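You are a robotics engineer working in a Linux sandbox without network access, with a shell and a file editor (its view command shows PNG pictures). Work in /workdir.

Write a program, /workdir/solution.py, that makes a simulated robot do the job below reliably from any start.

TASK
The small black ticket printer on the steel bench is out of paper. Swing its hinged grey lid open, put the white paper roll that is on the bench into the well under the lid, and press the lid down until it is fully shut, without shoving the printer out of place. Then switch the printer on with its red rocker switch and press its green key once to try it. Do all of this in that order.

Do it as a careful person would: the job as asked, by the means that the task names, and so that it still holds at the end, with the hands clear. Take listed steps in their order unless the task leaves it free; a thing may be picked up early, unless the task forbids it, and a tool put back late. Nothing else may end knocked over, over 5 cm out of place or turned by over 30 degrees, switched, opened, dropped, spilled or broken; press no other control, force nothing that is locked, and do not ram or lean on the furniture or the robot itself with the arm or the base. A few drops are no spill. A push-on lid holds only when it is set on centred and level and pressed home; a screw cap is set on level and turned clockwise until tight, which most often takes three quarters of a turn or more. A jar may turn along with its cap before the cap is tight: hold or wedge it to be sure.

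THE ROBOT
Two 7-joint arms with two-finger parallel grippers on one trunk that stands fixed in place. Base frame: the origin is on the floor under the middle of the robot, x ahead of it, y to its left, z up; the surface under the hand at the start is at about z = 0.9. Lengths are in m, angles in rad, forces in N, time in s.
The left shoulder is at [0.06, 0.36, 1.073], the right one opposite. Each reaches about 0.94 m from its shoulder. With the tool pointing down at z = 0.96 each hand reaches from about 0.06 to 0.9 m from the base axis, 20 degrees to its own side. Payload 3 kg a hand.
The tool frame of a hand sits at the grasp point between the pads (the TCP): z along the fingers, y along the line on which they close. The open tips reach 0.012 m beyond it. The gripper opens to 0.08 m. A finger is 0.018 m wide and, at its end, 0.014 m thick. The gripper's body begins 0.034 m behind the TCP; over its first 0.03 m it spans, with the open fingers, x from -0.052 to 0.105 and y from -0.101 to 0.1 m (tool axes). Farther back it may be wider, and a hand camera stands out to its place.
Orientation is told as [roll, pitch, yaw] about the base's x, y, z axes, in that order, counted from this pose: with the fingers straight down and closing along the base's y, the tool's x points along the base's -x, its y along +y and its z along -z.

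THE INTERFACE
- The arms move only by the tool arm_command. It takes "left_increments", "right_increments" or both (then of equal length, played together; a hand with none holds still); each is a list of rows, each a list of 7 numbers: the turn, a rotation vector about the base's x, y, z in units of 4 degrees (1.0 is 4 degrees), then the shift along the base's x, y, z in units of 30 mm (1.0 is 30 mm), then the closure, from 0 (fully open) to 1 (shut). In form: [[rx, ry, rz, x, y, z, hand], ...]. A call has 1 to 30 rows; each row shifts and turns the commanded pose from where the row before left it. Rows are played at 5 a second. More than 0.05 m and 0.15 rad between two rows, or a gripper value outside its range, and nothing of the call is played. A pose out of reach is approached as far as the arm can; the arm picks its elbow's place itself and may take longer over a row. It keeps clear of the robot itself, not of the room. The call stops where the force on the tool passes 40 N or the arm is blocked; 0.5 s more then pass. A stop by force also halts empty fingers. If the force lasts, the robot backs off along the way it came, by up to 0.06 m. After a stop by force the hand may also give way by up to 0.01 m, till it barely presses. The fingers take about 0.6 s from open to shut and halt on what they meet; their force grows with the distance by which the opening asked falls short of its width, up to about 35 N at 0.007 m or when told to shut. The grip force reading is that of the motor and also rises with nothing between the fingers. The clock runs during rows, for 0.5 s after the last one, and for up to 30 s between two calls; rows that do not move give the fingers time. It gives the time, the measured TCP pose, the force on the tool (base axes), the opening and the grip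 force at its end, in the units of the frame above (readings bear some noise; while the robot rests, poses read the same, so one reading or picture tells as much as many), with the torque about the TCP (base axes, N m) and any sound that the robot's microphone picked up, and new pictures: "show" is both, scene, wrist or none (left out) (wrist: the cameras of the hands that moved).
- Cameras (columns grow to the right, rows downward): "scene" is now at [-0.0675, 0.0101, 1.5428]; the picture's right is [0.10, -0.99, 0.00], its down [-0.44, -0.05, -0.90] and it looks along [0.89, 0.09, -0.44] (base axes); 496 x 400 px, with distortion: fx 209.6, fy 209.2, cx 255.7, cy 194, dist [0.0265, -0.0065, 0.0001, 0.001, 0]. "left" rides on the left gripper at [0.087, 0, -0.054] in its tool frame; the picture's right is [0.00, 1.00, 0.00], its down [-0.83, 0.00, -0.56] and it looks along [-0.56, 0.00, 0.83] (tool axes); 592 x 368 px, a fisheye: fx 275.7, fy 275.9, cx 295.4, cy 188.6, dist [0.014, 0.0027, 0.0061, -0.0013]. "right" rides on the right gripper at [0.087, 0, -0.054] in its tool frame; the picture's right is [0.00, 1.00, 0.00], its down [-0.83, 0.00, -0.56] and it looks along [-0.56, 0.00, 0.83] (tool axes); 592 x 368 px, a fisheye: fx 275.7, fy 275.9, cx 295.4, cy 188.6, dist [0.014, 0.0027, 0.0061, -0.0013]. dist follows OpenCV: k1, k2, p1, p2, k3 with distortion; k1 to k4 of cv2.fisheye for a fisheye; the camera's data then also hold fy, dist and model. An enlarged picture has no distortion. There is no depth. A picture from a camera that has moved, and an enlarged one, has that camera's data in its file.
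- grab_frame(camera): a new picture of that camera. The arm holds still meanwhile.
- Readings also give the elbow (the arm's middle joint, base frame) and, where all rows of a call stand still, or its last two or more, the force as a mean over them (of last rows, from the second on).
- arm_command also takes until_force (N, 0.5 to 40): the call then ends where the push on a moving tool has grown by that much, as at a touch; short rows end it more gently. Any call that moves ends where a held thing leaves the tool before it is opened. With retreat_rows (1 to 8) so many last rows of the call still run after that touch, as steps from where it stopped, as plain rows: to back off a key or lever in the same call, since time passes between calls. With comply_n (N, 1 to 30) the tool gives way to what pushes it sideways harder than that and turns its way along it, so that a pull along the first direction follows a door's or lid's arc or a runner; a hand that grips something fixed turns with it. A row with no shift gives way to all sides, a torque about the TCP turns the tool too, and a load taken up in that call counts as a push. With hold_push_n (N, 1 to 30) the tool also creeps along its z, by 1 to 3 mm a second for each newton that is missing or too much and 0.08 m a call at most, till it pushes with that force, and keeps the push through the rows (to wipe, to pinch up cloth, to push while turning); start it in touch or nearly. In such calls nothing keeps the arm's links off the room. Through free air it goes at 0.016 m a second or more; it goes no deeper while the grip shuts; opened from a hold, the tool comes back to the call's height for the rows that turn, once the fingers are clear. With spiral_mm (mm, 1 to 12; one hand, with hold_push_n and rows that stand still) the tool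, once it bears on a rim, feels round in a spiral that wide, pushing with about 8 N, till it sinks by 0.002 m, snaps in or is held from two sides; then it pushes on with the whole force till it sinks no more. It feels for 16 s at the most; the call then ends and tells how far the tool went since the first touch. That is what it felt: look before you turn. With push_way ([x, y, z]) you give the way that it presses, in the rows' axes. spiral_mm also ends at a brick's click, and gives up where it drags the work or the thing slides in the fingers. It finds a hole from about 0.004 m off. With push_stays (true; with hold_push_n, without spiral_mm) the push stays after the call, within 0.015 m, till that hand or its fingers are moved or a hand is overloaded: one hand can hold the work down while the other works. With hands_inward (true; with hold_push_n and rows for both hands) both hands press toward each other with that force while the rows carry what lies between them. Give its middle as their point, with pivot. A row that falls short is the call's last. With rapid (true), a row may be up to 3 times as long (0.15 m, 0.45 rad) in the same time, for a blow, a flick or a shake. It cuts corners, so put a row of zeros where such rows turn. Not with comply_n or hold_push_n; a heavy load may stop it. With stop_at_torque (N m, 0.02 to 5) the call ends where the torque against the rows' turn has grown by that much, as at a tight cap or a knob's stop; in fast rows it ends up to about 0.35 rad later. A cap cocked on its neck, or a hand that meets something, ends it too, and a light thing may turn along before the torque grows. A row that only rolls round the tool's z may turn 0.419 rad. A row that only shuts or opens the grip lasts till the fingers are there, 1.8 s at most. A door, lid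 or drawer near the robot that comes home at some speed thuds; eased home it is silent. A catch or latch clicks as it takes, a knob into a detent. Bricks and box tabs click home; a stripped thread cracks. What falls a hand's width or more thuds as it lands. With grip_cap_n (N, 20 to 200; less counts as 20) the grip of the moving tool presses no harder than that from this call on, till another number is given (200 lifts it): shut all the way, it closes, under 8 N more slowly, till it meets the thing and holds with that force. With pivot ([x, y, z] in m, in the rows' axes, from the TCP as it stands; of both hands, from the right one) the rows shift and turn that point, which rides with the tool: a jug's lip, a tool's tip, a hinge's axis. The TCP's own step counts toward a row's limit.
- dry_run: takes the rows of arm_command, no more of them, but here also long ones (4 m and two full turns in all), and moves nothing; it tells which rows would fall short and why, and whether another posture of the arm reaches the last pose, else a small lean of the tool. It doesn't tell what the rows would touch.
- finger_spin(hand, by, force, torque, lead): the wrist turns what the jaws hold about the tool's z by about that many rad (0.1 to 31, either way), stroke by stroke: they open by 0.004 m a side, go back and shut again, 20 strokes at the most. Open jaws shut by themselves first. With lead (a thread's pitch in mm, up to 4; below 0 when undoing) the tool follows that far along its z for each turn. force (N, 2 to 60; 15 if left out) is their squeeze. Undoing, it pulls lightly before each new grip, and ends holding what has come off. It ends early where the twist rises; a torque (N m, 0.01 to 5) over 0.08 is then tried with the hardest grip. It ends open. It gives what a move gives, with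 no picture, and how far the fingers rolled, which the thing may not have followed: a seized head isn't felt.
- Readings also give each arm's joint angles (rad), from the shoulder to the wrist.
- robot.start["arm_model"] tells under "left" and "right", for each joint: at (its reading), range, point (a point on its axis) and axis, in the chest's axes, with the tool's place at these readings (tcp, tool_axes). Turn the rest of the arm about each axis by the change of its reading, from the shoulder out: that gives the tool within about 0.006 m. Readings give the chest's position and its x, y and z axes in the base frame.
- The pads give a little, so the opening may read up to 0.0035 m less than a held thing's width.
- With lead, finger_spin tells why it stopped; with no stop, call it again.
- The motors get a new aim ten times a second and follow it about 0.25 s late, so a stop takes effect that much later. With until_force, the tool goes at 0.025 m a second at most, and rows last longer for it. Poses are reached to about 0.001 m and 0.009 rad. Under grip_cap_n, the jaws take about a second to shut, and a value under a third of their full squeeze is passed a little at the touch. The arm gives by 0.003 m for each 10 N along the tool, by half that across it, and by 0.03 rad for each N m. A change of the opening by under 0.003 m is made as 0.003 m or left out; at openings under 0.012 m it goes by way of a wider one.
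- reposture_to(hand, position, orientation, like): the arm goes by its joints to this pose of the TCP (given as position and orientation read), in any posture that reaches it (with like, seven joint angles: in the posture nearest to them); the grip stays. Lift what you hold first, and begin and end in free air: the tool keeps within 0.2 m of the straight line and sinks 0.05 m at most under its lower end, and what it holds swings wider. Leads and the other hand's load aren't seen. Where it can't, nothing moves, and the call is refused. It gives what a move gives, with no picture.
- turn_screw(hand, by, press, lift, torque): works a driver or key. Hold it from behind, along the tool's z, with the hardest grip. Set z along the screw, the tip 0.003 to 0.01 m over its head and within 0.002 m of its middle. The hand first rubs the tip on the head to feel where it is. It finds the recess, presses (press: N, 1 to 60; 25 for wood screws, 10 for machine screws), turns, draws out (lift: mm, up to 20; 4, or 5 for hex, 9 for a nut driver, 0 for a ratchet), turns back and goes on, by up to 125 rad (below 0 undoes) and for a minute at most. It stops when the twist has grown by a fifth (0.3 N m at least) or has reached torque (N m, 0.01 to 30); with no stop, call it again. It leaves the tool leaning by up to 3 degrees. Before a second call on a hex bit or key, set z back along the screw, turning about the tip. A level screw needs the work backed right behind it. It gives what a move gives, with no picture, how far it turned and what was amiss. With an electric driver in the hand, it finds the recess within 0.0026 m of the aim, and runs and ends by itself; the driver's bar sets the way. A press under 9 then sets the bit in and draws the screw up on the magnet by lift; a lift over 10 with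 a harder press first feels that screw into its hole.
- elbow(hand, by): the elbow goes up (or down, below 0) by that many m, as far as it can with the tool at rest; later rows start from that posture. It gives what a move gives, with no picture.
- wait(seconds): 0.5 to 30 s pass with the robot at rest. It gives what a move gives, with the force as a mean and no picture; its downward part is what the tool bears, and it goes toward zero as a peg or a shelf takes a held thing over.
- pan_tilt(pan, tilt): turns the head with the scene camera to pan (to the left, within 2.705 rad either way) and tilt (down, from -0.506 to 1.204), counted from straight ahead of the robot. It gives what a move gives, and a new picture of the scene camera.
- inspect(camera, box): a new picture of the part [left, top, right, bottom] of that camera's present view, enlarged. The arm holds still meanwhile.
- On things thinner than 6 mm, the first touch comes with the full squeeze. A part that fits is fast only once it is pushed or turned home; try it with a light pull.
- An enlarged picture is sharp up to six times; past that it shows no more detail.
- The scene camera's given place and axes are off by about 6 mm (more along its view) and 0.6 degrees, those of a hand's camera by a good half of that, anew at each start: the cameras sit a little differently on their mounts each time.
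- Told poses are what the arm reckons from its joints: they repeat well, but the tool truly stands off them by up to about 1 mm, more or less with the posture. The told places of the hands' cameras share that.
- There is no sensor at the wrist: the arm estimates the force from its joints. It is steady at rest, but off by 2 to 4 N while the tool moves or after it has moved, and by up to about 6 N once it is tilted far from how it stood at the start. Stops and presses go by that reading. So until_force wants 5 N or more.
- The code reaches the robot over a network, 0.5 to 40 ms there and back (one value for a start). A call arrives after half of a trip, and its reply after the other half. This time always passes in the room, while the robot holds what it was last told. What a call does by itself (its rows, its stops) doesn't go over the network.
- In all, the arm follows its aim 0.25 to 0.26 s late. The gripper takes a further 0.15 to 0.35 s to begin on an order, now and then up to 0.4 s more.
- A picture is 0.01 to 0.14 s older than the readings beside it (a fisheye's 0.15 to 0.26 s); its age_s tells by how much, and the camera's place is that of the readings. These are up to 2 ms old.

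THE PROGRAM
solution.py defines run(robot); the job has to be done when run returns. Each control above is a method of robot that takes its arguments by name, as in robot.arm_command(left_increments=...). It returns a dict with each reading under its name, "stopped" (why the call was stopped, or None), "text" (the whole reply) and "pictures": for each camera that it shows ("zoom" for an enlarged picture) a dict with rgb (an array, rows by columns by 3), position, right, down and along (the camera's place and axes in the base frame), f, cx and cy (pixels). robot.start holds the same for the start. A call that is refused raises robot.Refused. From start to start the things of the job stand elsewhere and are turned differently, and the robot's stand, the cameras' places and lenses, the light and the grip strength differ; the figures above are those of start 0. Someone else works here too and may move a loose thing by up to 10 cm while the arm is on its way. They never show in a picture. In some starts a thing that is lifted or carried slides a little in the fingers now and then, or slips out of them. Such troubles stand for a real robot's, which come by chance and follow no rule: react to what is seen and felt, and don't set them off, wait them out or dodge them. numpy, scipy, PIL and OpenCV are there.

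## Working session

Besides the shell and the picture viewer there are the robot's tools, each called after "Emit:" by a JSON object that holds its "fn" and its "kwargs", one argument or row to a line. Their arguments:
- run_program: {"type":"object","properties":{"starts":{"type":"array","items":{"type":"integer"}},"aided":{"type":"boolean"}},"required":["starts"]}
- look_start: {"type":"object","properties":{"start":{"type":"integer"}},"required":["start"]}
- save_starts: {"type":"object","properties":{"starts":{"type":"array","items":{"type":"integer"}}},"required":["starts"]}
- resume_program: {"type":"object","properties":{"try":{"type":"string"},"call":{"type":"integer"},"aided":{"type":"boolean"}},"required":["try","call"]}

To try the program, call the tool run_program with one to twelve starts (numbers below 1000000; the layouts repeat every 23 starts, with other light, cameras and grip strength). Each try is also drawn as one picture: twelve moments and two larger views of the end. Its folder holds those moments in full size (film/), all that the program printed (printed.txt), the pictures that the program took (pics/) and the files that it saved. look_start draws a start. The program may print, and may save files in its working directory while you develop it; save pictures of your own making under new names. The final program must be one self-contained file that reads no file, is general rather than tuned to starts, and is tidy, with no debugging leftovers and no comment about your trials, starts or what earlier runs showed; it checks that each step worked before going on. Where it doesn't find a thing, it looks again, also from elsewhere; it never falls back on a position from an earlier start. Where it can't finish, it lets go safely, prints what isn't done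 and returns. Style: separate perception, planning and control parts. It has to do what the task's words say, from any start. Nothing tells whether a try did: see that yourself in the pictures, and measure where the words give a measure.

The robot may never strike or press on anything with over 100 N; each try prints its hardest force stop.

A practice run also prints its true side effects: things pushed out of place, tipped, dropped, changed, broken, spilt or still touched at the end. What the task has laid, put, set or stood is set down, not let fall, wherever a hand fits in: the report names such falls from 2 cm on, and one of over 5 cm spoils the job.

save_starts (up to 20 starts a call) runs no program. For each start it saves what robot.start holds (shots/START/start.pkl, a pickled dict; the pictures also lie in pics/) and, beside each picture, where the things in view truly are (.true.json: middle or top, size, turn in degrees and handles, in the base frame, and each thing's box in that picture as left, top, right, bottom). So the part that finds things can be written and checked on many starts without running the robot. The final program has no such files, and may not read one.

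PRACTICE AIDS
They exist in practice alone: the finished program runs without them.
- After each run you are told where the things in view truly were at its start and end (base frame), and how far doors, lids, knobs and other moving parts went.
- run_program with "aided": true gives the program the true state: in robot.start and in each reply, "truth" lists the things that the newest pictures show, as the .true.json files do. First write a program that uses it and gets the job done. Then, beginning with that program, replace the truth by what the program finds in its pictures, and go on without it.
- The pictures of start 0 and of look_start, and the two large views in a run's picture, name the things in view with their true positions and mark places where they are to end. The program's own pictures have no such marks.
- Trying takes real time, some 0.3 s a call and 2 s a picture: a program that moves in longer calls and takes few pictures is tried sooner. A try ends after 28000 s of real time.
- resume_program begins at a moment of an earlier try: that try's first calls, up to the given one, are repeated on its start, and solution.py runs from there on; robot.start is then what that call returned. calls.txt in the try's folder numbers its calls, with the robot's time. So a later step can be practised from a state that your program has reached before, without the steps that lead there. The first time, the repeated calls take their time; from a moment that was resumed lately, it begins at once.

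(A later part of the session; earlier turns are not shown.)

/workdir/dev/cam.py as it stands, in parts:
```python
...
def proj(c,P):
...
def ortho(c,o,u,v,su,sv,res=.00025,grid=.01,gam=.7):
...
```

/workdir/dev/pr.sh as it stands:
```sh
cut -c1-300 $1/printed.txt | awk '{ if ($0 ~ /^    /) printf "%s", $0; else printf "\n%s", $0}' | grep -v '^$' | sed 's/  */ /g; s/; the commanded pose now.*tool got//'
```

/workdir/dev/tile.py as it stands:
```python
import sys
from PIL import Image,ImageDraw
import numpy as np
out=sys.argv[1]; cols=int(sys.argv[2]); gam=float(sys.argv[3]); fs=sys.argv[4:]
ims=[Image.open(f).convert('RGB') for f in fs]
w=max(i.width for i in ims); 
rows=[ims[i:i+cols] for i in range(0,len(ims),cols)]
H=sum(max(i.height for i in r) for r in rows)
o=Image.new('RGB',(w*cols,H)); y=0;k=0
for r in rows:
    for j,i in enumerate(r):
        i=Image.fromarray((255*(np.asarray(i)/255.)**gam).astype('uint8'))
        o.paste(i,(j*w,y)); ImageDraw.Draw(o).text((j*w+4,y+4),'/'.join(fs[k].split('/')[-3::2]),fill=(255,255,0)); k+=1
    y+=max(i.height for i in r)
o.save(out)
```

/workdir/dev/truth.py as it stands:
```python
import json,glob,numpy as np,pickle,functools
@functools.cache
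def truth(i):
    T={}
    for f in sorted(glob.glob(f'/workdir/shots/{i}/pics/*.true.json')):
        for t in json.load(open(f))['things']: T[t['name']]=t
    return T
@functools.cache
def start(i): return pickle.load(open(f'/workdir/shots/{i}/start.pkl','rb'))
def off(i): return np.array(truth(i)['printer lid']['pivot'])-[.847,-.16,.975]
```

```bash
cd /workdir; python - <<'E'
import sys; sys.path.insert(0,'dev')
from truth import *; from cam import *
import cv2
names={}
for i in range(23):
    print(i,off(i).round(3),[ (n,t.get('centre',t)) for n,t in truth(i).items() if 'printer' not in n and 'key' not in n])
for x in np.arange(.90,.99,.005):
    ims=[]
    for i in range(23):
        for c in('left','right'):
            p=start(i)['pictures'][c]
            im=ortho(p,np.array([x,.21,1.03])+off(i),[0,-1,0],[0,0,-1],.1,.14,res=.001,grid=0,gam=1).mean(2)
            ims.append((im-im.mean())/(im.std()+1))
    print(round(x,3),np.mean(ims,0).std().round(3))
E
```

```text
0 [0. 0. 0.] [('ticket paper roll', [0.538, 0.011, 0.93]), ('measuring jug', [0.57, 0.235, 0.972])]
1 [0.   0.05 0.  ] [('ticket paper roll', [0.858, 0.03, 0.93]), ('measuring jug', [0.57, 0.285, 0.972])]
2 [0.   0.05 0.  ] [('ticket paper roll', [0.654, 0.125, 0.93]), ('measuring jug', [0.57, 0.285, 0.972])]
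3 [0. 0. 0.] [('ticket paper roll', [0.768, 0.011, 0.93]), ('measuring jug', [0.57, 0.235, 0.972])]
4 [0. 0. 0.] [('ticket paper roll', [0.726, 0.071, 0.93]), ('measuring jug', [0.57, 0.235, 0.972])]
5 [0. 0. 0.] [('ticket paper roll', [0.787, 0.077, 0.93]), ('measuring jug', [0.57, 0.235, 0.972]), ('price checker switch', [0.947, 0.205, 1.12]), ('pine disinfectant bottle', [0.695, 0.389, 0.934]), ('cream cap', [0.882, 0.41, 1.079])]
6 [0.   0.05 0.  ] [('ticket paper roll', [0.882, 0.065, 0.93]), ('measuring jug', [0.57, 0.285, 0.972]), ('price checker switch', [0.947, 0.255, 1.12]), ('pine disinfectant bottle', [0.695, 0.44, 0.934])]
7 [0.   0.05 0.  ] [('ticket paper roll', [0.954, 0.064, 0.93]), ('measuring jug', [0.57, 0.285, 0.972]), ('price checker switch', [0.947, 0.255, 1.12]), ('pine disinfectant bottle', [0.695, 0.44, 0.934])]
8 [0. 0. 0.] [('ticket paper roll', [0.845, -0.048, 0.93]), ('measuring jug', [0.57, 0.235, 0.972])]
9 [0.  0.1 0. ] [('ticket paper roll', [0.648, 0.085, 0.93]), ('measuring jug', [0.57, 0.335, 0.972]), ('price checker switch', [0.947, 0.305, 1.12]), ('pine disinfectant bottle', [0.695, 0.49, 0.934])]
10 [0. 0. 0.] [('ticket paper roll', [0.54, -0.067, 0.93]), ('measuring jug', [0.57, 0.235, 0.972])]
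11 [0.   0.05 0.  ] [('ticket paper roll', [0.858, 0.011, 0.93]), ('measuring jug', [0.57, 0.285, 0.972])]
12 [0.   0.05 0.  ] [('ticket paper roll', [0.828, 0.21, 0.93]), ('measuring jug', [0.57, 0.285, 0.972])]
13 [0. 0. 0.] [('ticket paper roll', [0.59, -0.096, 0.93]), ('measuring jug', [0.57, 0.235, 0.972]), ('price checker switch', [0.947, 0.205, 1.12])]
14 [0.  0.1 0. ] [('ticket paper roll', [0.581, 0.018, 0.93]), ('measuring jug', [0.57, 0.335, 0.972])]
15 [0.   0.05 0.  ] [('ticket paper roll', [0.915, 0.042, 0.93]), ('measuring jug', [0.57, 0.285, 0.972])]
16 [0.   0.05 0.  ] [('ticket paper roll', [0.654, 0.09, 0.93]), ('measuring jug', [0.57, 0.285, 0.972]), ('pine disinfectant bottle', [0.709, 0.511, 0.934]), ('price checker switch', [0.947, 0.255, 1.12]), ('cream cap', [0.882, 0.46, 1.079])]
17 [0.   0.05 0.  ] [('ticket paper roll', [0.541, 0.073, 0.93]), ('measuring jug', [0.57, 0.285, 0.972])]
18 [0. 0. 0.] [('ticket paper roll', [0.703, 0.048, 0.93]), ('measuring jug', [0.57, 0.235, 0.972])]
19 [0.05 0.   0.  ] [('ticket paper roll', [0.969, 0.126, 0.93]), ('measuring jug', [0.62, 0.235, 0.972])]
20 [0. 0. 0.] [('ticket paper roll', [0.536, 0.066, 0.93]), ('measuring jug', [0.57, 0.235, 0.972]), ('price checker switch', [0.947, 0.205, 1.12])]
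21 [0.   0.05 0.  ] [('ticket paper roll', [0.728, 0.104, 0.93]), ('measuring jug', [0.57, 0.285, 0.972])]
22 [0.   0.05 0.  ] [('ticket paper roll', [0.926, 0.078, 0.93]), ('measuring jug', [0.57, 0.285, 0.972])]
0.9 0.609
0.905 0.655
0.91 0.694
0.915 0.717
0.92 0.724
0.925 0.715
0.93 0.695
0.935 0.67
0.94 0.645
0.945 0.622
0.95 0.603
0.955 0.586
0.96 0.573
0.965 0.562
0.97 0.55
0.975 0.536
0.98 0.523
0.985 0.514
```

```bash
cd /workdir; python - <<'E'
import sys; sys.path.insert(0,'dev')
from truth import *; from cam import *
import cv2
def grid(im,res,step=.02,lab=(0,0),sg=(1,1)):
    im=im.astype('uint8').copy(); nv,nu=im.shape[:2]; st=int(round(step/res)); ov=im.copy()
    for i in range(nu//2%st,nu,st):
        cv2.line(ov,(i,0),(i,nv),(255,255,0),1); cv2.putText(im,'%d'%round((lab[0]+sg[0]*(i-nu//2)*res)*1000),(i+1,10),0,.3,(255,0,0),1)
    for i in range(nv//2%st,nv,st):
        cv2.line(ov,(0,i),(nu,i),(255,255,0),1); cv2.putText(im,'%d'%round((lab[1]+sg[1]*(i-nv//2)*res)*1000),(1,i-1),0,.3,(255,0,0),1)
    return cv2.addWeighted(im,.8,ov,.2,0)
def mean(o,u,v,su,sv,res,cams=('left',)):
    return np.median([ortho(start(i)['pictures'][c],np.array(o)+off(i),u,v,su,sv,res=res,grid=0,gam=.8) for i in range(23) for c in cams],0)
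a=grid(mean([.919,.2,1.02],[0,-1,0],[0,0,-1],.24,.28,.0005),.0005,lab=(.2,1.02),sg=(-1,-1))
b=grid(mean([.6,.24,1.045],[0,-1,0],[-1,0,0],.28,.28,.0005),.0005,lab=(.24,.6),sg=(-1,-1))
c=grid(mean([.9,.0,.9],[0,-1,0],[-1,0,0],.36,.28,.0005),.0005,lab=(0,.9),sg=(-1,-1))
Image.fromarray(np.hstack([a,b,c])).save('dev/t.png')
a=grid(mean([.65,.1,.9],[0,-1,0],[-1,0,0],1.2,.9,.0015,('left',)),.0015,step=.06,lab=(.1,.65),sg=(-1,-1))
b=grid(mean([.65,.1,.9],[0,-1,0],[-1,0,0],1.2,.9,.0015,('scene',)),.0015,step=.06,lab=(.1,.65),sg=(-1,-1))
Image.fromarray(np.hstack([a,b])).save('dev/s1.png')
E
```

```text
(no output)
```

View /workdir/dev/t.png

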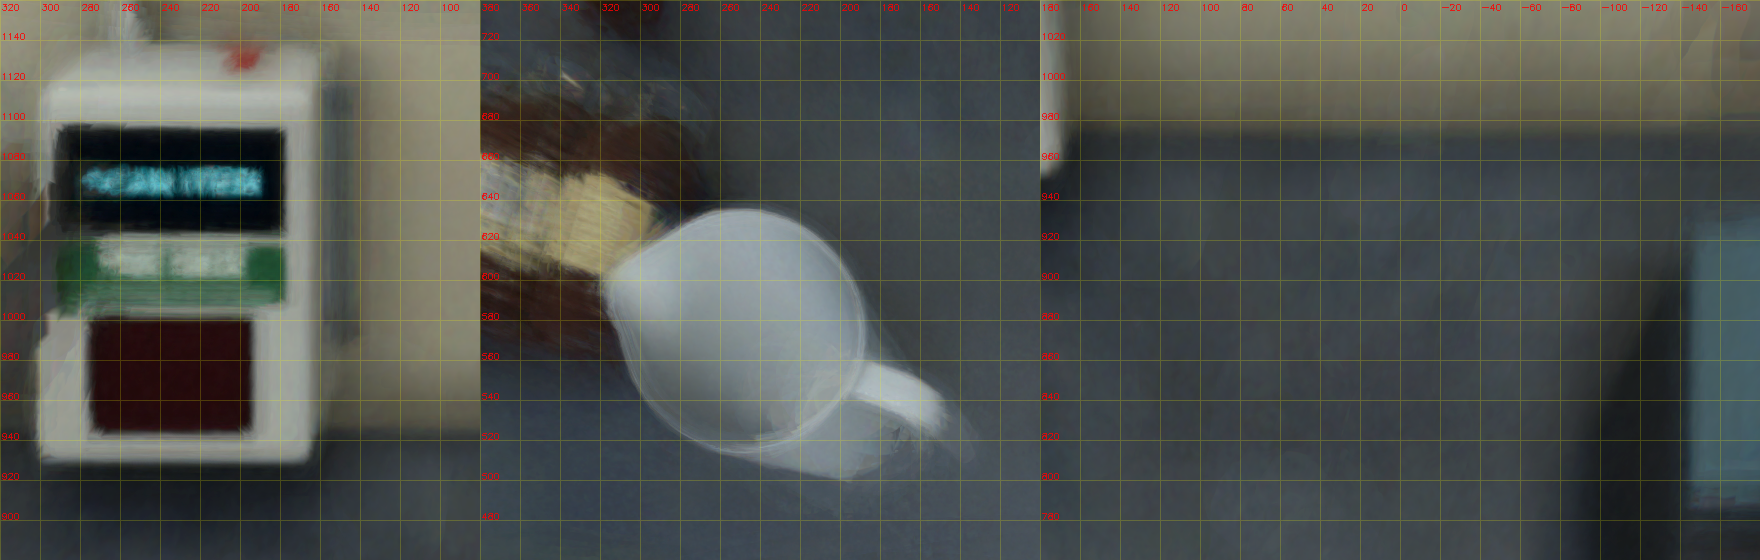

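View /workdir/dev/s1.png

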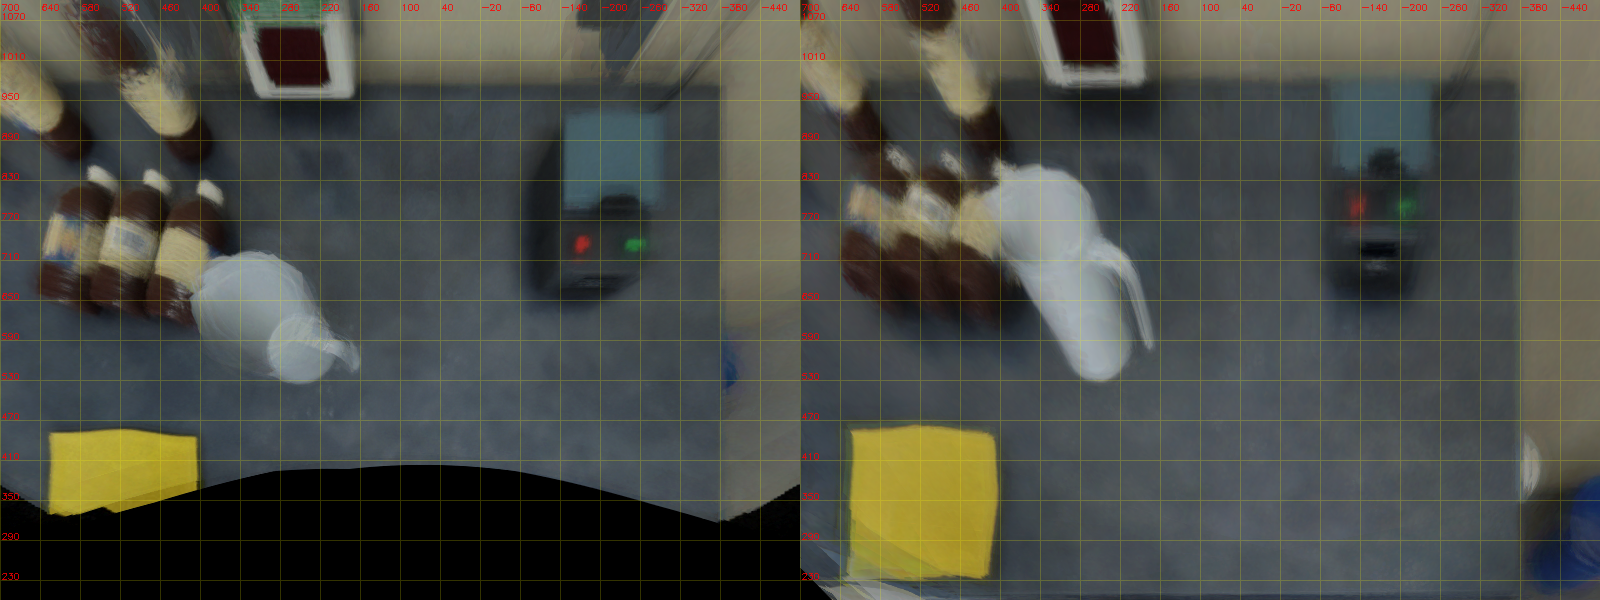

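```bash
cd /workdir; python - <<'E'
import sys; sys.path.insert(0,'dev')
from truth import *; from cam import *
import cv2
rows=[]
for i,c in[(0,'right'),(7,'left'),(12,'left'),(3,'right')]:
    p=start(i)['pictures'][c]['rgb']
    a=np.hstack([p[245:350,110:220],p[245:350,372:482]])
    rows.append(cv2.resize(a,None,fx=4,fy=4,interpolation=cv2.INTER_CUBIC))
im=np.vstack([np.hstack(rows[:2]),np.hstack(rows[2:])])
Image.fromarray((255*(im/255.)**.7).astype('uint8')).save('dev/t.png')
E
```

```text
(no output)
```

View /workdir/dev/t.png

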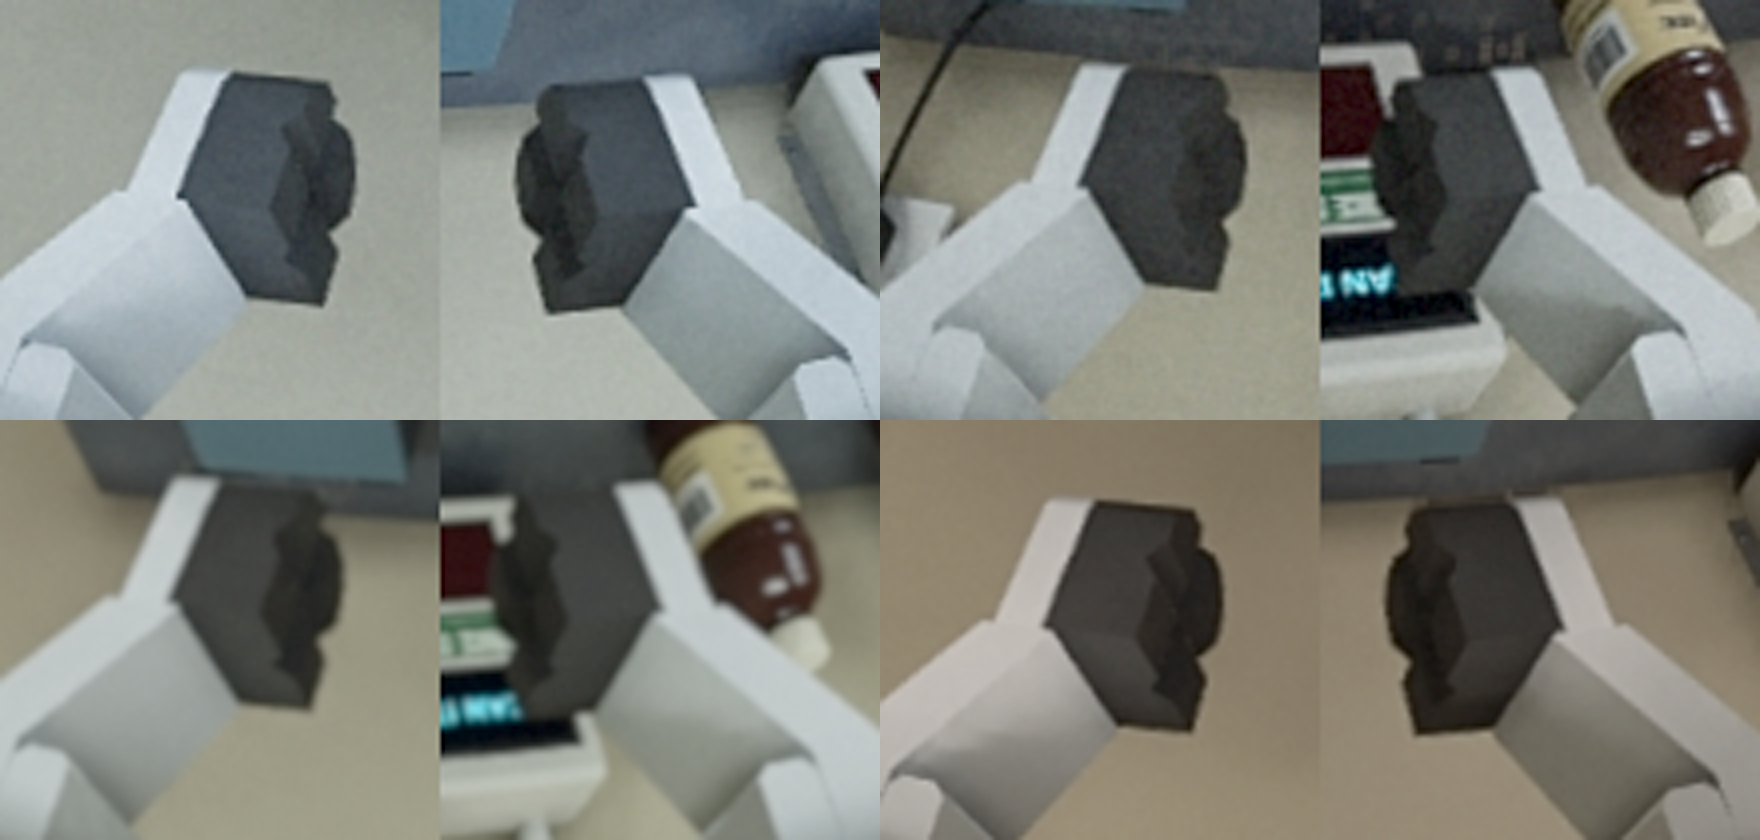

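```bash
mkdir -p /workdir/src; cd /workdir; cp solution.py dev/exp_old.py; cat > dev/fing.py <<'E'
import sys; sys.path.insert(0,'dev')
from truth import *; from cam import *
import cv2
from scipy import ndimage, optimize
from scipy.spatial.transform import Rotation as Rot
R0=np.diag([-1.,1,-1])
# 2D fit of each V: two lines
def fitV(g,sign,cx):
    base=np.array([[167,264],[154,295],[171,320.]])
    if sign>0: base[:,0]=2*cx-base[:,0]
    def pts(P):
        t=np.linspace(.2,.8,10)[:,None]; out=[];ns=[]
        for a,b in((P[0],P[1]),(P[1],P[2])):
            d=(b-a)/np.linalg.norm(b-a); n=np.array([-d[1],d[0]]); n*=np.sign(n[0])*sign
            out.append(a+t*(b-a)); ns.append(np.tile(n,(10,1)))
        return np.vstack(out),np.vstack(ns)
    S=lambda q: ndimage.map_coordinates(g,[q[...,1],q[...,0]],order=1)
    p,n=pts(base); best=max(((np.sqrt(np.maximum(S(p+[u,v]+2*n)-S(p+[u,v]-2*n),0))).mean(),u,v) for u in range(-20,21) for v in range(-20,21))
    P=base+best[1:]; p,n=pts(P)
    o=np.arange(-4,4.01,.1); q=p[:,None]+o[:,None]*n[:,None]
    c=S(q+n[:,None])-S(q-n[:,None]); c=np.maximum(c-.6*c.max(1,keepdims=True),0); e=p+((c*o).sum(1)/c.sum(1))[:,None]*n
    L=[cv2.fitLine(e[k:k+10].astype('f4'),cv2.DIST_HUBER,0,.01,.01).ravel() for k in(0,10)]
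    s=np.linalg.solve(np.array([L[0][:2],-L[1][:2]]).T,L[1][2:]-L[0][2:]); B=L[0][2:]+s[0]*L[0][:2]
    return B,[np.degrees(np.arctan2(l[0],l[1]+1e-9)+np.pi/2)%180-90 for l in L]
out=[]
for i in range(23):
    for h in('left','right'):
        s=start(i); c=s['pictures'][h]; g=cv2.GaussianBlur(c['rgb'].mean(2),(0,0),.7)
        a,aa=fitV(g,-1,c['cx']); b,bb=fitV(g,1,c['cx'])
        R=Rot.from_euler('xyz',s[h+'_orientation']).as_matrix()@R0
        m=(c['position']-s[h+'_position'])@R; al=c['along']@R
        out.append([*a,*b,*aa,*bb,*m*1000,*al,s[h+'_gripper_width'],c['cx'],c['cy'],c['f']])
out=np.array(out); np.set_printoptions(suppress=True,linewidth=200,precision=2)
print(out); print(out.mean(0)); print(out.std(0))
E
python dev/fing.py
```

```text
[[159.62 293.61 428.11 294.06 -21.08  31.26  21.27 -30.74  85.9    1.2  -54.2   -0.56   0.     0.83   0.08 295.4  188.6  275.7 ]
 [153.85 291.71 435.01 293.79 -22.65  32.1   21.61 -32.21  86.6    0.77 -52.8   -0.56   0.     0.83   0.08 295.4  188.6  275.7 ]
 [141.1  284.31 438.32 285.46 -24.62  32.87  23.48 -31.44  87.59   0.59 -54.07  -0.56   0.     0.83   0.08 295.4  188.6  275.7 ]
 [155.33 303.19 440.82 303.35 -20.84  33.61  21.92 -35.42  87.1    0.3  -53.    -0.56   0.     0.83   0.08 295.4  188.6  275.7 ]
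 [156.58 291.64 422.09 294.47 -22.42  31.57  20.84 -30.31  86.    -1.37 -54.2   -0.56   0.     0.83   0.08 295.4  188.6  275.7 ]
 [155.12 289.05 425.84 290.19 -22.13  30.76  21.64 -29.23  86.3   -0.6  -53.    -0.56   0.     0.83   0.08 295.4  188.6  275.7 ]
 [162.62 295.18 438.94 294.09 -20.73  31.84  22.42 -32.43  86.5   -1.85 -54.43  -0.56   0.     0.83   0.08 295.4  188.6  275.7 ]
 [150.35 294.03 432.26 294.94 -22.88  33.5   21.17 -32.42  86.05  -0.7  -52.69  -0.56   0.     0.83   0.08 295.4  188.6  275.7 ]
 [164.59 300.1  436.56 300.19 -19.91  31.63  21.84 -33.38  87.39   0.6  -54.37  -0.56  -0.     0.83   0.08 295.4  188.6  275.7 ]
 [141.9  286.67 432.13 287.73 -24.26  32.61  22.57 -31.21  87.29   0.41 -53.07  -0.56  -0.     0.83   0.08 295.4  188.6  275.7 ]
 [138.44 309.43 433.79 312.   -22.55  37.88  21.15 -35.57  85.7    0.6  -54.3   -0.56   0.     0.83   0.08 295.4  188.6  275.7 ]
 [154.97 288.55 428.94 289.37 -22.09  31.41  21.41 -30.95  86.     0.7  -52.9   -0.56   0.     0.83   0.08 295.4  188.6  275.7 ]
 [163.05 281.44 429.81 280.77 -22.95  29.4   22.95 -29.16  85.9   -1.3  -54.2   -0.56   0.     0.83   0.08 295.4  188.6  275.7 ]
 [173.49 293.31 432.89 292.39 -19.91  29.19  22.18 -31.94  85.9   -0.87 -52.8   -0.56   0.     0.83   0.08 295.4  188.6  275.7 ]
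 [159.55 289.22 426.09 289.53 -21.21  30.97  22.65 -30.65  85.5    0.5  -54.1   -0.56  -0.     0.83   0.08 295.4  188.6  275.7 ]
 [163.56 284.5  439.81 284.01 -21.65  29.14  23.47 -31.66  86.1    0.57 -53.    -0.56  -0.     0.83   0.08 295.4  188.6  275.7 ]
 [149.08 302.67 444.74 302.68 -22.01  35.14  22.85 -35.8   87.4   -1.4  -54.5   -0.56  -0.     0.83   0.08 295.4  188.6  275.7 ]
 [169.26 280.   437.61 277.77 -20.82  28.46  24.36 -30.42  86.6   -1.01 -52.67  -0.56  -0.     0.83   0.08 295.4  188.6  275.7 ]
 [156.63 286.96 432.42 288.04 -22.47  31.33  23.63 -31.38  87.85  -0.2  -54.19  -0.56   0.     0.83   0.08 295.4  188.6  275.7 ]
 [155.91 294.1  428.63 294.6  -21.62  31.66  22.05 -32.42  87.19  -0.11 -52.77  -0.56   0.     0.83   0.08 295.4  188.6  275.7 ]
 [142.53 296.53 445.17 295.66 -23.29  34.46  23.78 -33.54  85.6    0.8  -54.2   -0.56  -0.     0.83   0.08 295.4  188.6  275.7 ]
 [145.53 293.11 435.36 294.19 -24.05  33.66  22.33 -33.08  86.29   0.46 -52.77  -0.56  -0.     0.83   0.08 295.4  188.6  275.7 ]
 [153.03 293.93 436.31 293.5  -22.2   33.14  22.35 -32.89  87.6    1.1  -54.3   -0.56  -0.     0.83   0.08 295.4  188.6  275.7 ]
 [152.14 295.69 432.85 296.03 -22.26  32.66  21.91 -32.43  87.3    0.5  -52.7   -0.56  -0.     0.83   0.08 295.4  188.6  275.7 ]
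 [151.91 288.25 426.69 289.88 -23.15  32.11  21.71 -30.15  85.6   -0.2  -54.2   -0.56   0.     0.83   0.08 295.4  188.6  275.7 ]
 [153.58 291.02 432.29 291.5  -22.47  32.27  21.83 -31.83  86.     0.65 -52.77  -0.56   0.     0.83   0.08 295.4  188.6  275.7 ]
 [148.44 296.36 452.83 295.14 -22.54  34.12  24.68 -34.73  87.7    0.   -54.1   -0.56  -0.     0.83   0.08 295.4  188.6  275.7 ]
 [153.76 294.15 438.38 294.68 -22.36  31.8   22.86 -32.61  87.2   -0.3  -52.9   -0.56  -0.     0.83   0.08 295.4  188.6  275.7 ]
 [163.84 290.6  438.26 289.99 -21.61  30.26  23.9  -31.96  87.6   -0.08 -54.2   -0.56  -0.     0.83   0.08 295.4  188.6  275.7 ]
 [161.71 281.86 440.99 281.8  -22.4   29.21  23.77 -31.56  87.26  -0.33 -53.04  -0.56  -0.     0.83   0.08 295.4  188.6  275.7 ]
 [161.11 298.58 450.47 295.44 -21.17  32.94  24.11 -34.11  86.59  -1.18 -54.07  -0.56   0.     0.83   0.08 295.4  188.6  275.7 ]
 [149.27 296.23 439.4  295.71 -22.4   33.64  22.95 -33.95  86.7   -0.68 -52.8   -0.56  -0.     0.83   0.08 295.4  188.6  275.7 ]
 [159.07 294.69 431.08 294.95 -21.7   32.36  21.05 -31.84  85.3   -0.3  -53.9   -0.56   0.     0.83   0.08 295.4  188.6  275.7 ]
 [142.7  287.78 432.91 291.13 -24.18  32.48  22.06 -32.07  86.    -0.1  -53.1   -0.56  -0.     0.83   0.08 295.4  188.6  275.7 ]
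 [164.15 279.01 433.84 278.42 -22.43  29.2   23.46 -30.    87.4   -1.1  -54.3   -0.56  -0.     0.83   0.08 295.4  188.6  275.7 ]
 [143.43 278.92 424.42 282.57 -24.77  31.02  21.23 -29.4   87.09  -0.7  -52.77  -0.56  -0.     0.83   0.08 295.4  188.6  275.7 ]
 [144.19 297.9  434.   300.38 -23.19  34.93  22.31 -33.14  87.45  -0.5  -54.11  -0.56  -0.     0.83   0.08 295.4  188.6  275.7 ]
 [153.4  297.45 437.6  297.18 -22.18  32.93  22.57 -33.9   87.    -0.6  -53.    -0.56  -0.     0.83   0.08 295.4  188.6  275.7 ]
 [141.04 300.55 442.06 300.08 -23.57  35.87  23.04 -33.25  85.99   0.99 -54.37  -0.56  -0.     0.83   0.08 295.4  188.6  275.7 ]
 [151.23 284.11 422.25 285.99 -22.93  31.18  21.21 -30.22  86.4    0.4  -53.    -0.56  -0.     0.83   0.08 295.4  188.6  275.7 ]
 [156.89 282.9  441.52 282.54 -23.2   30.27  24.27 -30.91  85.8   -0.9  -53.9   -0.56  -0.     0.83   0.08 295.4  188.6  275.7 ]
 [160.61 293.45 438.65 295.89 -22.13  30.52  22.16 -33.96  86.    -0.21 -52.8   -0.56   0.     0.83   0.08 295.4  188.6  275.7 ]
 [161.55 288.78 424.28 289.51 -22.    30.96  21.75 -29.42  85.5   -1.1  -54.6   -0.56   0.     0.83   0.08 295.4  188.6  275.7 ]
 [156.17 283.38 429.16 282.13 -22.55  30.57  22.65 -29.13  85.8   -0.23 -52.3   -0.56  -0.     0.83   0.08 295.4  188.6  275.7 ]
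 [153.45 302.22 450.75 302.13 -21.92  33.82  23.73 -35.7   86.4    1.3  -54.2   -0.56  -0.     0.83   0.08 295.4  188.6  275.7 ]
 [159.6  291.36 429.71 291.89 -21.23  31.12  21.2  -32.    86.8    0.83 -52.8   -0.56  -0.     0.83   0.08 295.4  188.6  275.7 ]]
[154.55 291.71 434.91 292.13 -22.32  32.04  22.49 -32.1   86.55  -0.1  -53.53  -0.56  -0.     0.83   0.08 295.4  188.6  275.7 ]
[7.93 6.86 7.15 6.94 1.08 1.9  1.01 1.78 0.72 0.79 0.71 0.   0.   0.   0.   0.   0.   0.  ]
```

```bash
cd /workdir; sed -n 20,45p runs/010_start0/calls.txt | cut -c1-200; bash dev/pr.sh runs/010_start0 | cut -c1-200 | head -30; cat runs/010_start0/pics/032_right.json; cat runs/010_start0/pics/036_right.json
```

```text
20 32.0 s arm_command
21 32.9 s arm_command
22 34.3 s arm_command
23 36.4 s arm_command
24 37.6 s arm_command
25 37.6 s grab_frame
26 38.8 s arm_command
27 40.4 s arm_command
28 40.4 s grab_frame
29 41.4 s arm_command
30 43.7 s arm_command
31 46.5 s arm_command
32 46.5 s grab_frame
33 48.4 s arm_command
34 48.5 s inspect
35 50.0 s arm_command
36 51.1 s arm_command
37 54.9 s arm_command
38 54.9 s grab_frame
39 55.9 s arm_command
40 57.2 s arm_command
41 58.9 s arm_command
42 58.9 s grab_frame
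43 60.2 s arm_command
44 62.8 s arm_command
45 62.8 s grab_frame
r t 36.4 p [0.4792, 0.0111, 1.0447] ('e', [-0.9, 0.1, 0.8]) o [ 0. -40. -1.] F [-2.2, -0.4, 0.4] w 0.0795 0.1 q4 2.363 
r t 37.6 p [0.5056, 0.0116, 0.9835] ('e', [-0.3, 0.6, 0.2]) o [ 0. -40. -1.] F [-2.9, 0.3, 0.9] w 0.0795 0.0 q4 2.3 
r t 38.8 p [0.5384, 0.0114, 0.9448] ('e', [0.4, 0.4, -0.2]) o [ 0. -40. -1.] F [-2.7, 0.0, 0.2] w 0.0795 0.0 q4 2.206 
r t 40.4 p [0.5379, 0.0113, 0.9447] ('e', [-0.1, 0.3, -0.3]) o [ 0. -40. -0.] F [-2.7, 0.21, -0.52] w 0.0533 35.6 q4 2.208 
r t 41.4 p [0.5375, 0.0115, 0.9744] ('e', [-0.5, 0.5, -0.6]) o [ 0. -40. -1.] F [-3.1, 0.5, -1.4] w 0.0533 34.3 q4 2.222 
r t 43.7 p [0.5194, -0.03, 0.9651] ('e', [-0.6, 0.0, 0.1]) o [ 0. 0. -40.] F [-0.3, 0.3, -0.7] w 0.0533 34.9 q4 2.124 
r t 46.5 p [0.5198, -0.0496, 0.946] ('e', [-0.2, 0.4, 1.0]) o [ 0. 50. -90.] F [-0.1, -1.9, -3.3] w 0.0533 35.4 q4 2.33 ('roll', [0.52, -0.036, 0.946], 180.0, 90) ('printer', [0.748, -0.161, 0.937], -
r t 48.4 p [0.5201, -0.0501, 0.9265] ('e', [0.1, -0.1, 6.5]) o [ 0. 50. -90.] F [-1.1, -2.2, -1.3] w 0.0533 35.3 q4 2.323 stopped in row 7 (right hand): the force on the tool changed by as much as was
r t 50.0 p [0.5201, -0.05, 0.9265] ('e', [0.0, 0.1, 0.0]) o [ 0. 50. -90.] F [-1.25, -2.0, -1.36] w 0.08 0.1 q4 2.323 ('roll', [0.517, -0.037, 0.927], 180.0, 90) ('printer', [0.748, -0.161, 0.937], -9
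r t 51.1 p [0.5188, -0.0963, 0.995] ('e', [-1.0, -0.1, 0.1]) o [ 0. 50. -90.] F [-0.8, -2.6, -2.4] w 0.08 0.1 q4 2.384 ('roll', [0.517, -0.037, 0.927], 180.0, 90) ('printer', [0.748, -0.161, 0.937], -
r t 54.9 p [0.5, -0.0396, 1.0306] ('e', [0.0, 0.4, 0.6]) o [-1. -8. -0.] F [-0.6, -0.8, -1.3] w 0.08 0.1 q4 2.225 ('roll', [0.517, -0.037, 0.927], 180.0, 90) ('printer', [0.748, -0.161, 0.937], -90.0,
{'name': 'ticket paper roll', 'centre': [0.517, -0.037, 0.927], 'size': [0.054, 0.054, 0.06], 'yaw': 180.0, 'tilt': 90, 'foot_top_z': [0.895, 0.959]}
r t 55.9 p [0.5167, -0.0364, 0.9772] ('e', [-0.3, 0.6, 0.2]) o [-1. -8. -0.] F [-0.7, 0.3, 1.2] w 0.08 0.0 q4 2.218 
r t 57.2 p [0.5169, -0.0362, 0.9472] ('e', [-0.1, 0.8, 0.2]) o [-1. -8. -0.] F [-1.0, 1.2, 1.0] w 0.08 0.0 q4 2.234 
r t 58.9 p [0.5169, -0.0362, 0.9472] ('e', [-0.1, 0.8, 0.2]) o [-1. -8. -0.] F [-0.84, 1.19, 0.96] w 0.0598 35.3 q4 2.232 
r t 60.2 p [0.517, -0.0372, 1.047] ('e', [0.0, -0.2, -0.0]) o [-0. -8. -0.] F [-0.7, 0.3, -2.1] w 0.0598 34.9 q4 2.152 
r t 62.8 p [0.7818, -0.1611, 1.0475] ('e', [-0.2, -0.1, 0.5]) o [-0. -8. -0.] F [-1.3, 0.0, -1.4] w 0.0598 35.4 q4 1.3 ('roll', [0.782, -0.162, 1.027], 180.0, 90) ('printer', [0.748, -0.161, 0.937], -
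r t 64.1 p [0.782, -0.1607, 0.9812] ('e', [0.0, 0.3, 1.2]) o [-0. -8. -0.] F [-0.3, 0.2, -1.4] w 0.0598 34.9 q4 1.386 
r t 66.2 p [0.7813, -0.1604, 0.9584] ('e', [-0.7, 0.6, 8.4]) o [-0. -8. -0.] F [-0.5, -0.2, 0.7] w 0.0598 34.8 q4 1.407 stopped in row 7 (right hand): the force on the tool changed by as much as was a
r t 67.7 p [0.7824, -0.1598, 0.959] ('e', [1.1, 0.6, 0.6]) o [-0. -8. -0.] F [-0.6, 0.75, 1.42] w 0.065 0.0 q4 1.4 ('roll', [0.783, -0.162, 0.938], 180.0, 90) ('printer', [0.748, -0.161, 0.937], -90.0
r t 69.3 p [0.7824, -0.1616, 1.0198] ('e', [0.4, -0.6, -0.2]) o [ 0. -8. -0.] F [-0.9, 0.4, -0.4] w 0.0658 0.1 q4 1.344 ('roll', [0.783, -0.162, 0.938], 180.0, 90) ('printer', [0.748, -0.161, 0.937], 
r t 70.6 p [0.7603, -0.1606, 1.13] ('e', [0.3, -0.6, 0.0]) o [ 0. -8. -0.] F [-2.2, -0.5, 1.1] w 0.0658 0.0 q4 1.26 ('roll', [0.783, -0.162, 0.938], 180.0, 90) ('printer', [0.748, -0.161, 0.937], -90.
r t 72.3 p [0.8206, -0.1601, 1.1396] ('e', [0.6, -0.1, -0.4]) o [ 0. -45. 0.] F [-3.6, 0.6, -0.2] w 0.0688 0.0 q4 1.581 
r t 73.6 p [0.8955, -0.1614, 1.1137] ('e', [0.7, -0.4, -0.3]) o [ 0. -45. 0.] F [-3.1, 0.2, 0.3] w 0.0688 0.0 q4 1.204 
r t 74.8 p [0.8913, -0.1619, 1.093] ('e', [0.1, -0.9, -0.3]) o [ 0. -45. 0.] F [-3.1, 0.0, 1.2] w 0.0688 0.1 q4 1.253 
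r t 76.1 p [0.8594, -0.1616, 1.1003] ('e', [0.3, -0.6, -0.1]) o [ 0. -37. 0.] F [-1.2, 0.4, 0.7] w 0.0688 0.1 q4 1.34 ('lid', 89.3) ('printer', [0.748, -0.161, 0.937], -90.0, 0)
r t 77.5 p [0.8269, -0.1622, 1.0996] ('e', [0.6, -1.2, 0.6]) o [ 0. -30. 0.] F [-0.1, 0.1, 0.1] w 0.0688 0.1 q4 1.408 ('lid', 74.1) ('printer', [0.748, -0.161, 0.937], -90.0, 0)
r t 78.6 p [0.8059, -0.161, 1.0943] ('e', [0.8, 0.0, 0.9]) o [ 0. -25. 0.] F [-0.7, 0.2, 0.9] w 0.0688 0.0 q4 1.449 ('lid', 58.5) ('printer', [0.748, -0.161, 0.937], -90.0, 0)
r t 80.7 p [0.6965, -0.1254, 1.0101] ('e', [0.5, -0.4, 0.1]) o [ -0. -15. 0.] F [-0.79, -0.45, -0.21] w 0.0 27.3 q4 1.833 heard: click
r t 82.7 p [0.6976, -0.1256, 0.9917] ('e', [1.6, -0.6, 4.7]) o [ -0. -15. 0.] F [-1.4, 0.4, 2.7] w 0.0 27.6 q4 1.843 stopped in row 6 (right hand): the force on the tool changed by as much as was aske
{"position": [0.4045, 0.0131, 0.9683], "right": [0.0047, 1.0, 0.0036], "down": [0.2751, -0.0047, 0.9614], "along": [0.9614, -0.0035, -0.2752], "f": 275.7, "cx": 295.4, "cy": 188.6, "fy": 275.9, "dist": [0.014, 0.0027, 0.0061, -0.0013], "model": "fisheye", "age_s": 0.194}{"position": [0.437, 0.0128, 0.9295], "right": [0.0041, 1.0, 0.0029], "down": [0.2762, -0.0039, 0.9611], "along": [0.9611, -0.0032, -0.2762], "f": 275.7, "cx": 295.4, "cy": 188.6, "fy": 275.9, "dist": [0.014, 0.0027, 0.0061, -0.0013], "model": "fisheye", "age_s": 0.165}
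```

```bash
cd /workdir; python - <<'E'
import sys; sys.path.insert(0,'dev')
from cam import *
from scipy import optimize
al=np.array([-.5607,0,.828]); 
c=dict(position=np.array([.08655,0,-.05353]),right=np.array([0,1.,0]),along=al,down=np.array([-.828,0,-.5607]),f=275.7,fy=275.9,cx=295.4,cy=188.6,dist=[0.014,0.0027,0.0061,-0.0013],model='fisheye')
r=optimize.least_squares(lambda v:proj(c,[.009,v[0],v[1]])-[295.4+140.2,291.9],[.05,-.009]); print(r.x)
B=np.array([.009,*r.x])
for name,d,want in(('A',[0,0,.018],22.4),('C',[-.018,0,0],-32.07)):
    for dy in(-.001,-.0005,0,.0005,.001):
        q=proj(c,B+np.array(d)+[0,dy,0]); v=q-proj(c,B); print(name,dy,q.round(1),np.degrees(np.arctan(v[0]/v[1])).round(1),want)
E
python dev/tile.py dev/t.png 3 0.8 runs/010_start0/pics/0{32,36,48,56,60,64,78,84,86}_right.png runs/009_start0/pics/0{29,49,88}_right.png
```

```text
[ 0.04940822 -0.00388921]
A -0.001 [418.4 255.4] 25.3 22.4
A -0.0005 [419.5 255.3] 23.8 22.4
A 0 [420.6 255.3] 22.2 22.4
A 0.0005 [421.7 255.2] 20.7 22.4
A 0.001 [422.8 255.1] 19.1 22.4
C -0.001 [417.4 317.9] -35.1 -32.07
C -0.0005 [418.5 317.7] -33.5 -32.07
C 0 [419.6 317.6] -32.0 -32.07
C 0.0005 [420.7 317.4] -30.3 -32.07
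C 0.001 [421.8 317.3] -28.6 -32.07
```

View /workdir/dev/t.png

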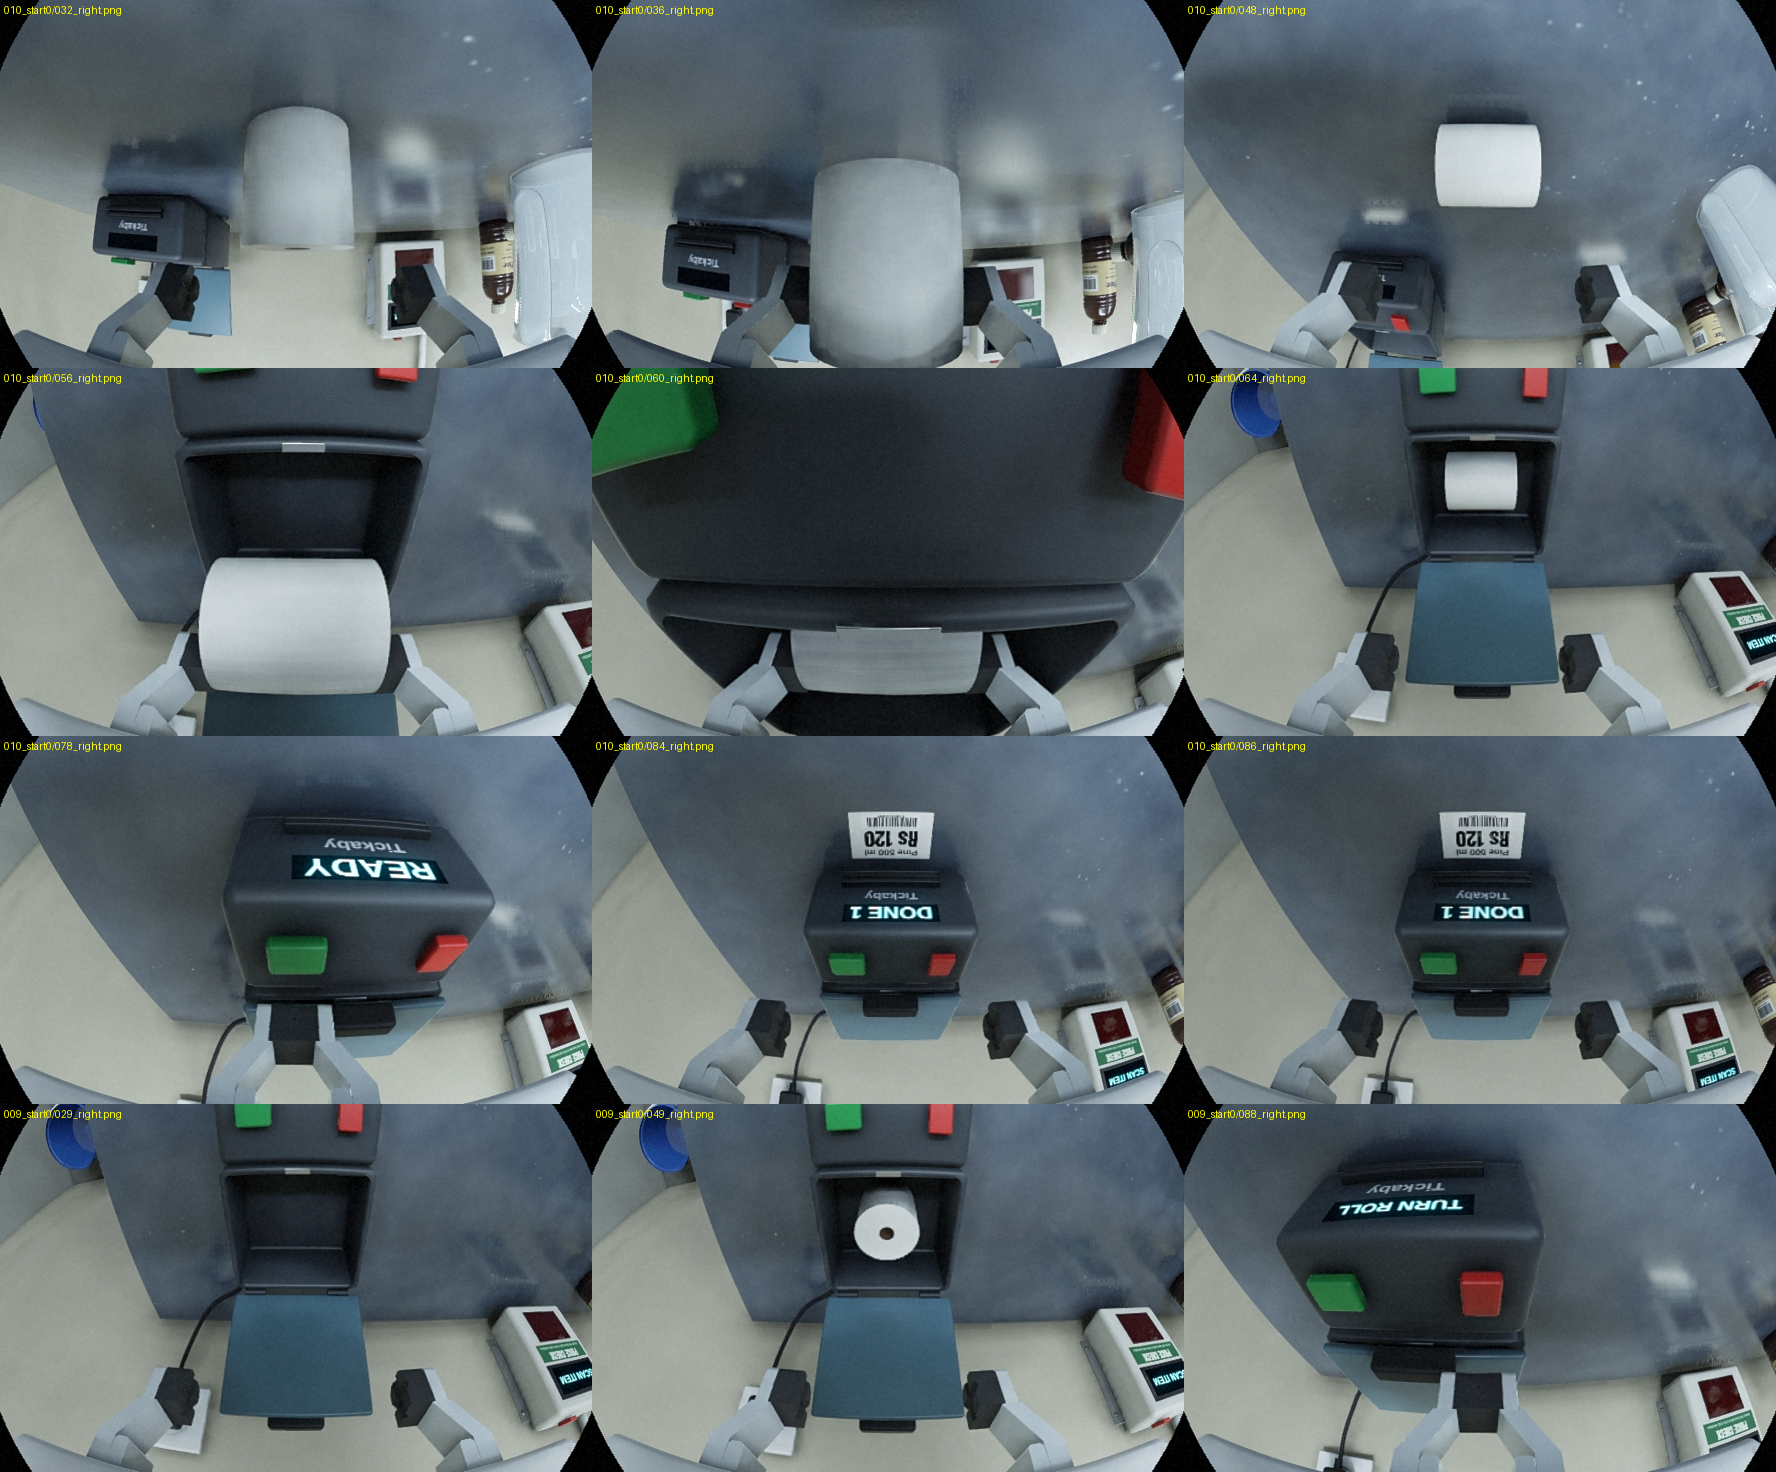

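Emit:
{"fn": "save_starts", "kwargs": {
  "starts": [23,24,25,26,27,28,29,30,31,32,33,34,35,36,37,38,39,40,41,42]
}}

```text
shots/23: start.pkl, pics/000_scene.true.json, pics/000_right.true.json, pics/000_left.true.json
shots/24: start.pkl, pics/000_scene.true.json, pics/000_right.true.json, pics/000_left.true.json
shots/25: start.pkl, pics/000_scene.true.json, pics/000_right.true.json, pics/000_left.true.json
shots/26: start.pkl, pics/000_scene.true.json, pics/000_right.true.json, pics/000_left.true.json
shots/27: start.pkl, pics/000_scene.true.json, pics/000_right.true.json, pics/000_left.true.json
shots/28: start.pkl, pics/000_scene.true.json, pics/000_right.true.json, pics/000_left.true.json
shots/29: start.pkl, pics/000_scene.true.json, pics/000_right.true.json, pics/000_left.true.json
shots/30: start.pkl, pics/000_scene.true.json, pics/000_right.true.json, pics/000_left.true.json
shots/31: start.pkl, pics/000_scene.true.json, pics/000_right.true.json, pics/000_left.true.json
shots/32: start.pkl, pics/000_scene.true.json, pics/000_right.true.json, pics/000_left.true.json
shots/33: start.pkl, pics/000_scene.true.json, pics/000_right.true.json, pics/000_left.true.json
shots/34: start.pkl, pics/000_scene.true.json, pics/000_right.true.json, pics/000_left.true.json
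shots/35: start.pkl, pics/000_scene.true.json, pics/000_right.true.json, pics/000_left.true.json
shots/36: start.pkl, pics/000_scene.true.json, pics/000_right.true.json, pics/000_left.true.json
shots/37: start.pkl, pics/000_scene.true.json, pics/000_right.true.json, pics/000_left.true.json
shots/38: start.pkl, pics/000_scene.true.json, pics/000_right.true.json, pics/000_left.true.json
shots/39: start.pkl, pics/000_scene.true.json, pics/000_right.true.json, pics/000_left.true.json
shots/40: start.pkl, pics/000_scene.true.json, pics/000_right.true.json, pics/000_left.true.json
shots/41: start.pkl, pics/000_scene.true.json, pics/000_right.true.json, pics/000_left.true.json
shots/42: start.pkl, pics/000_scene.true.json, pics/000_right.true.json, pics/000_left.true.json
```

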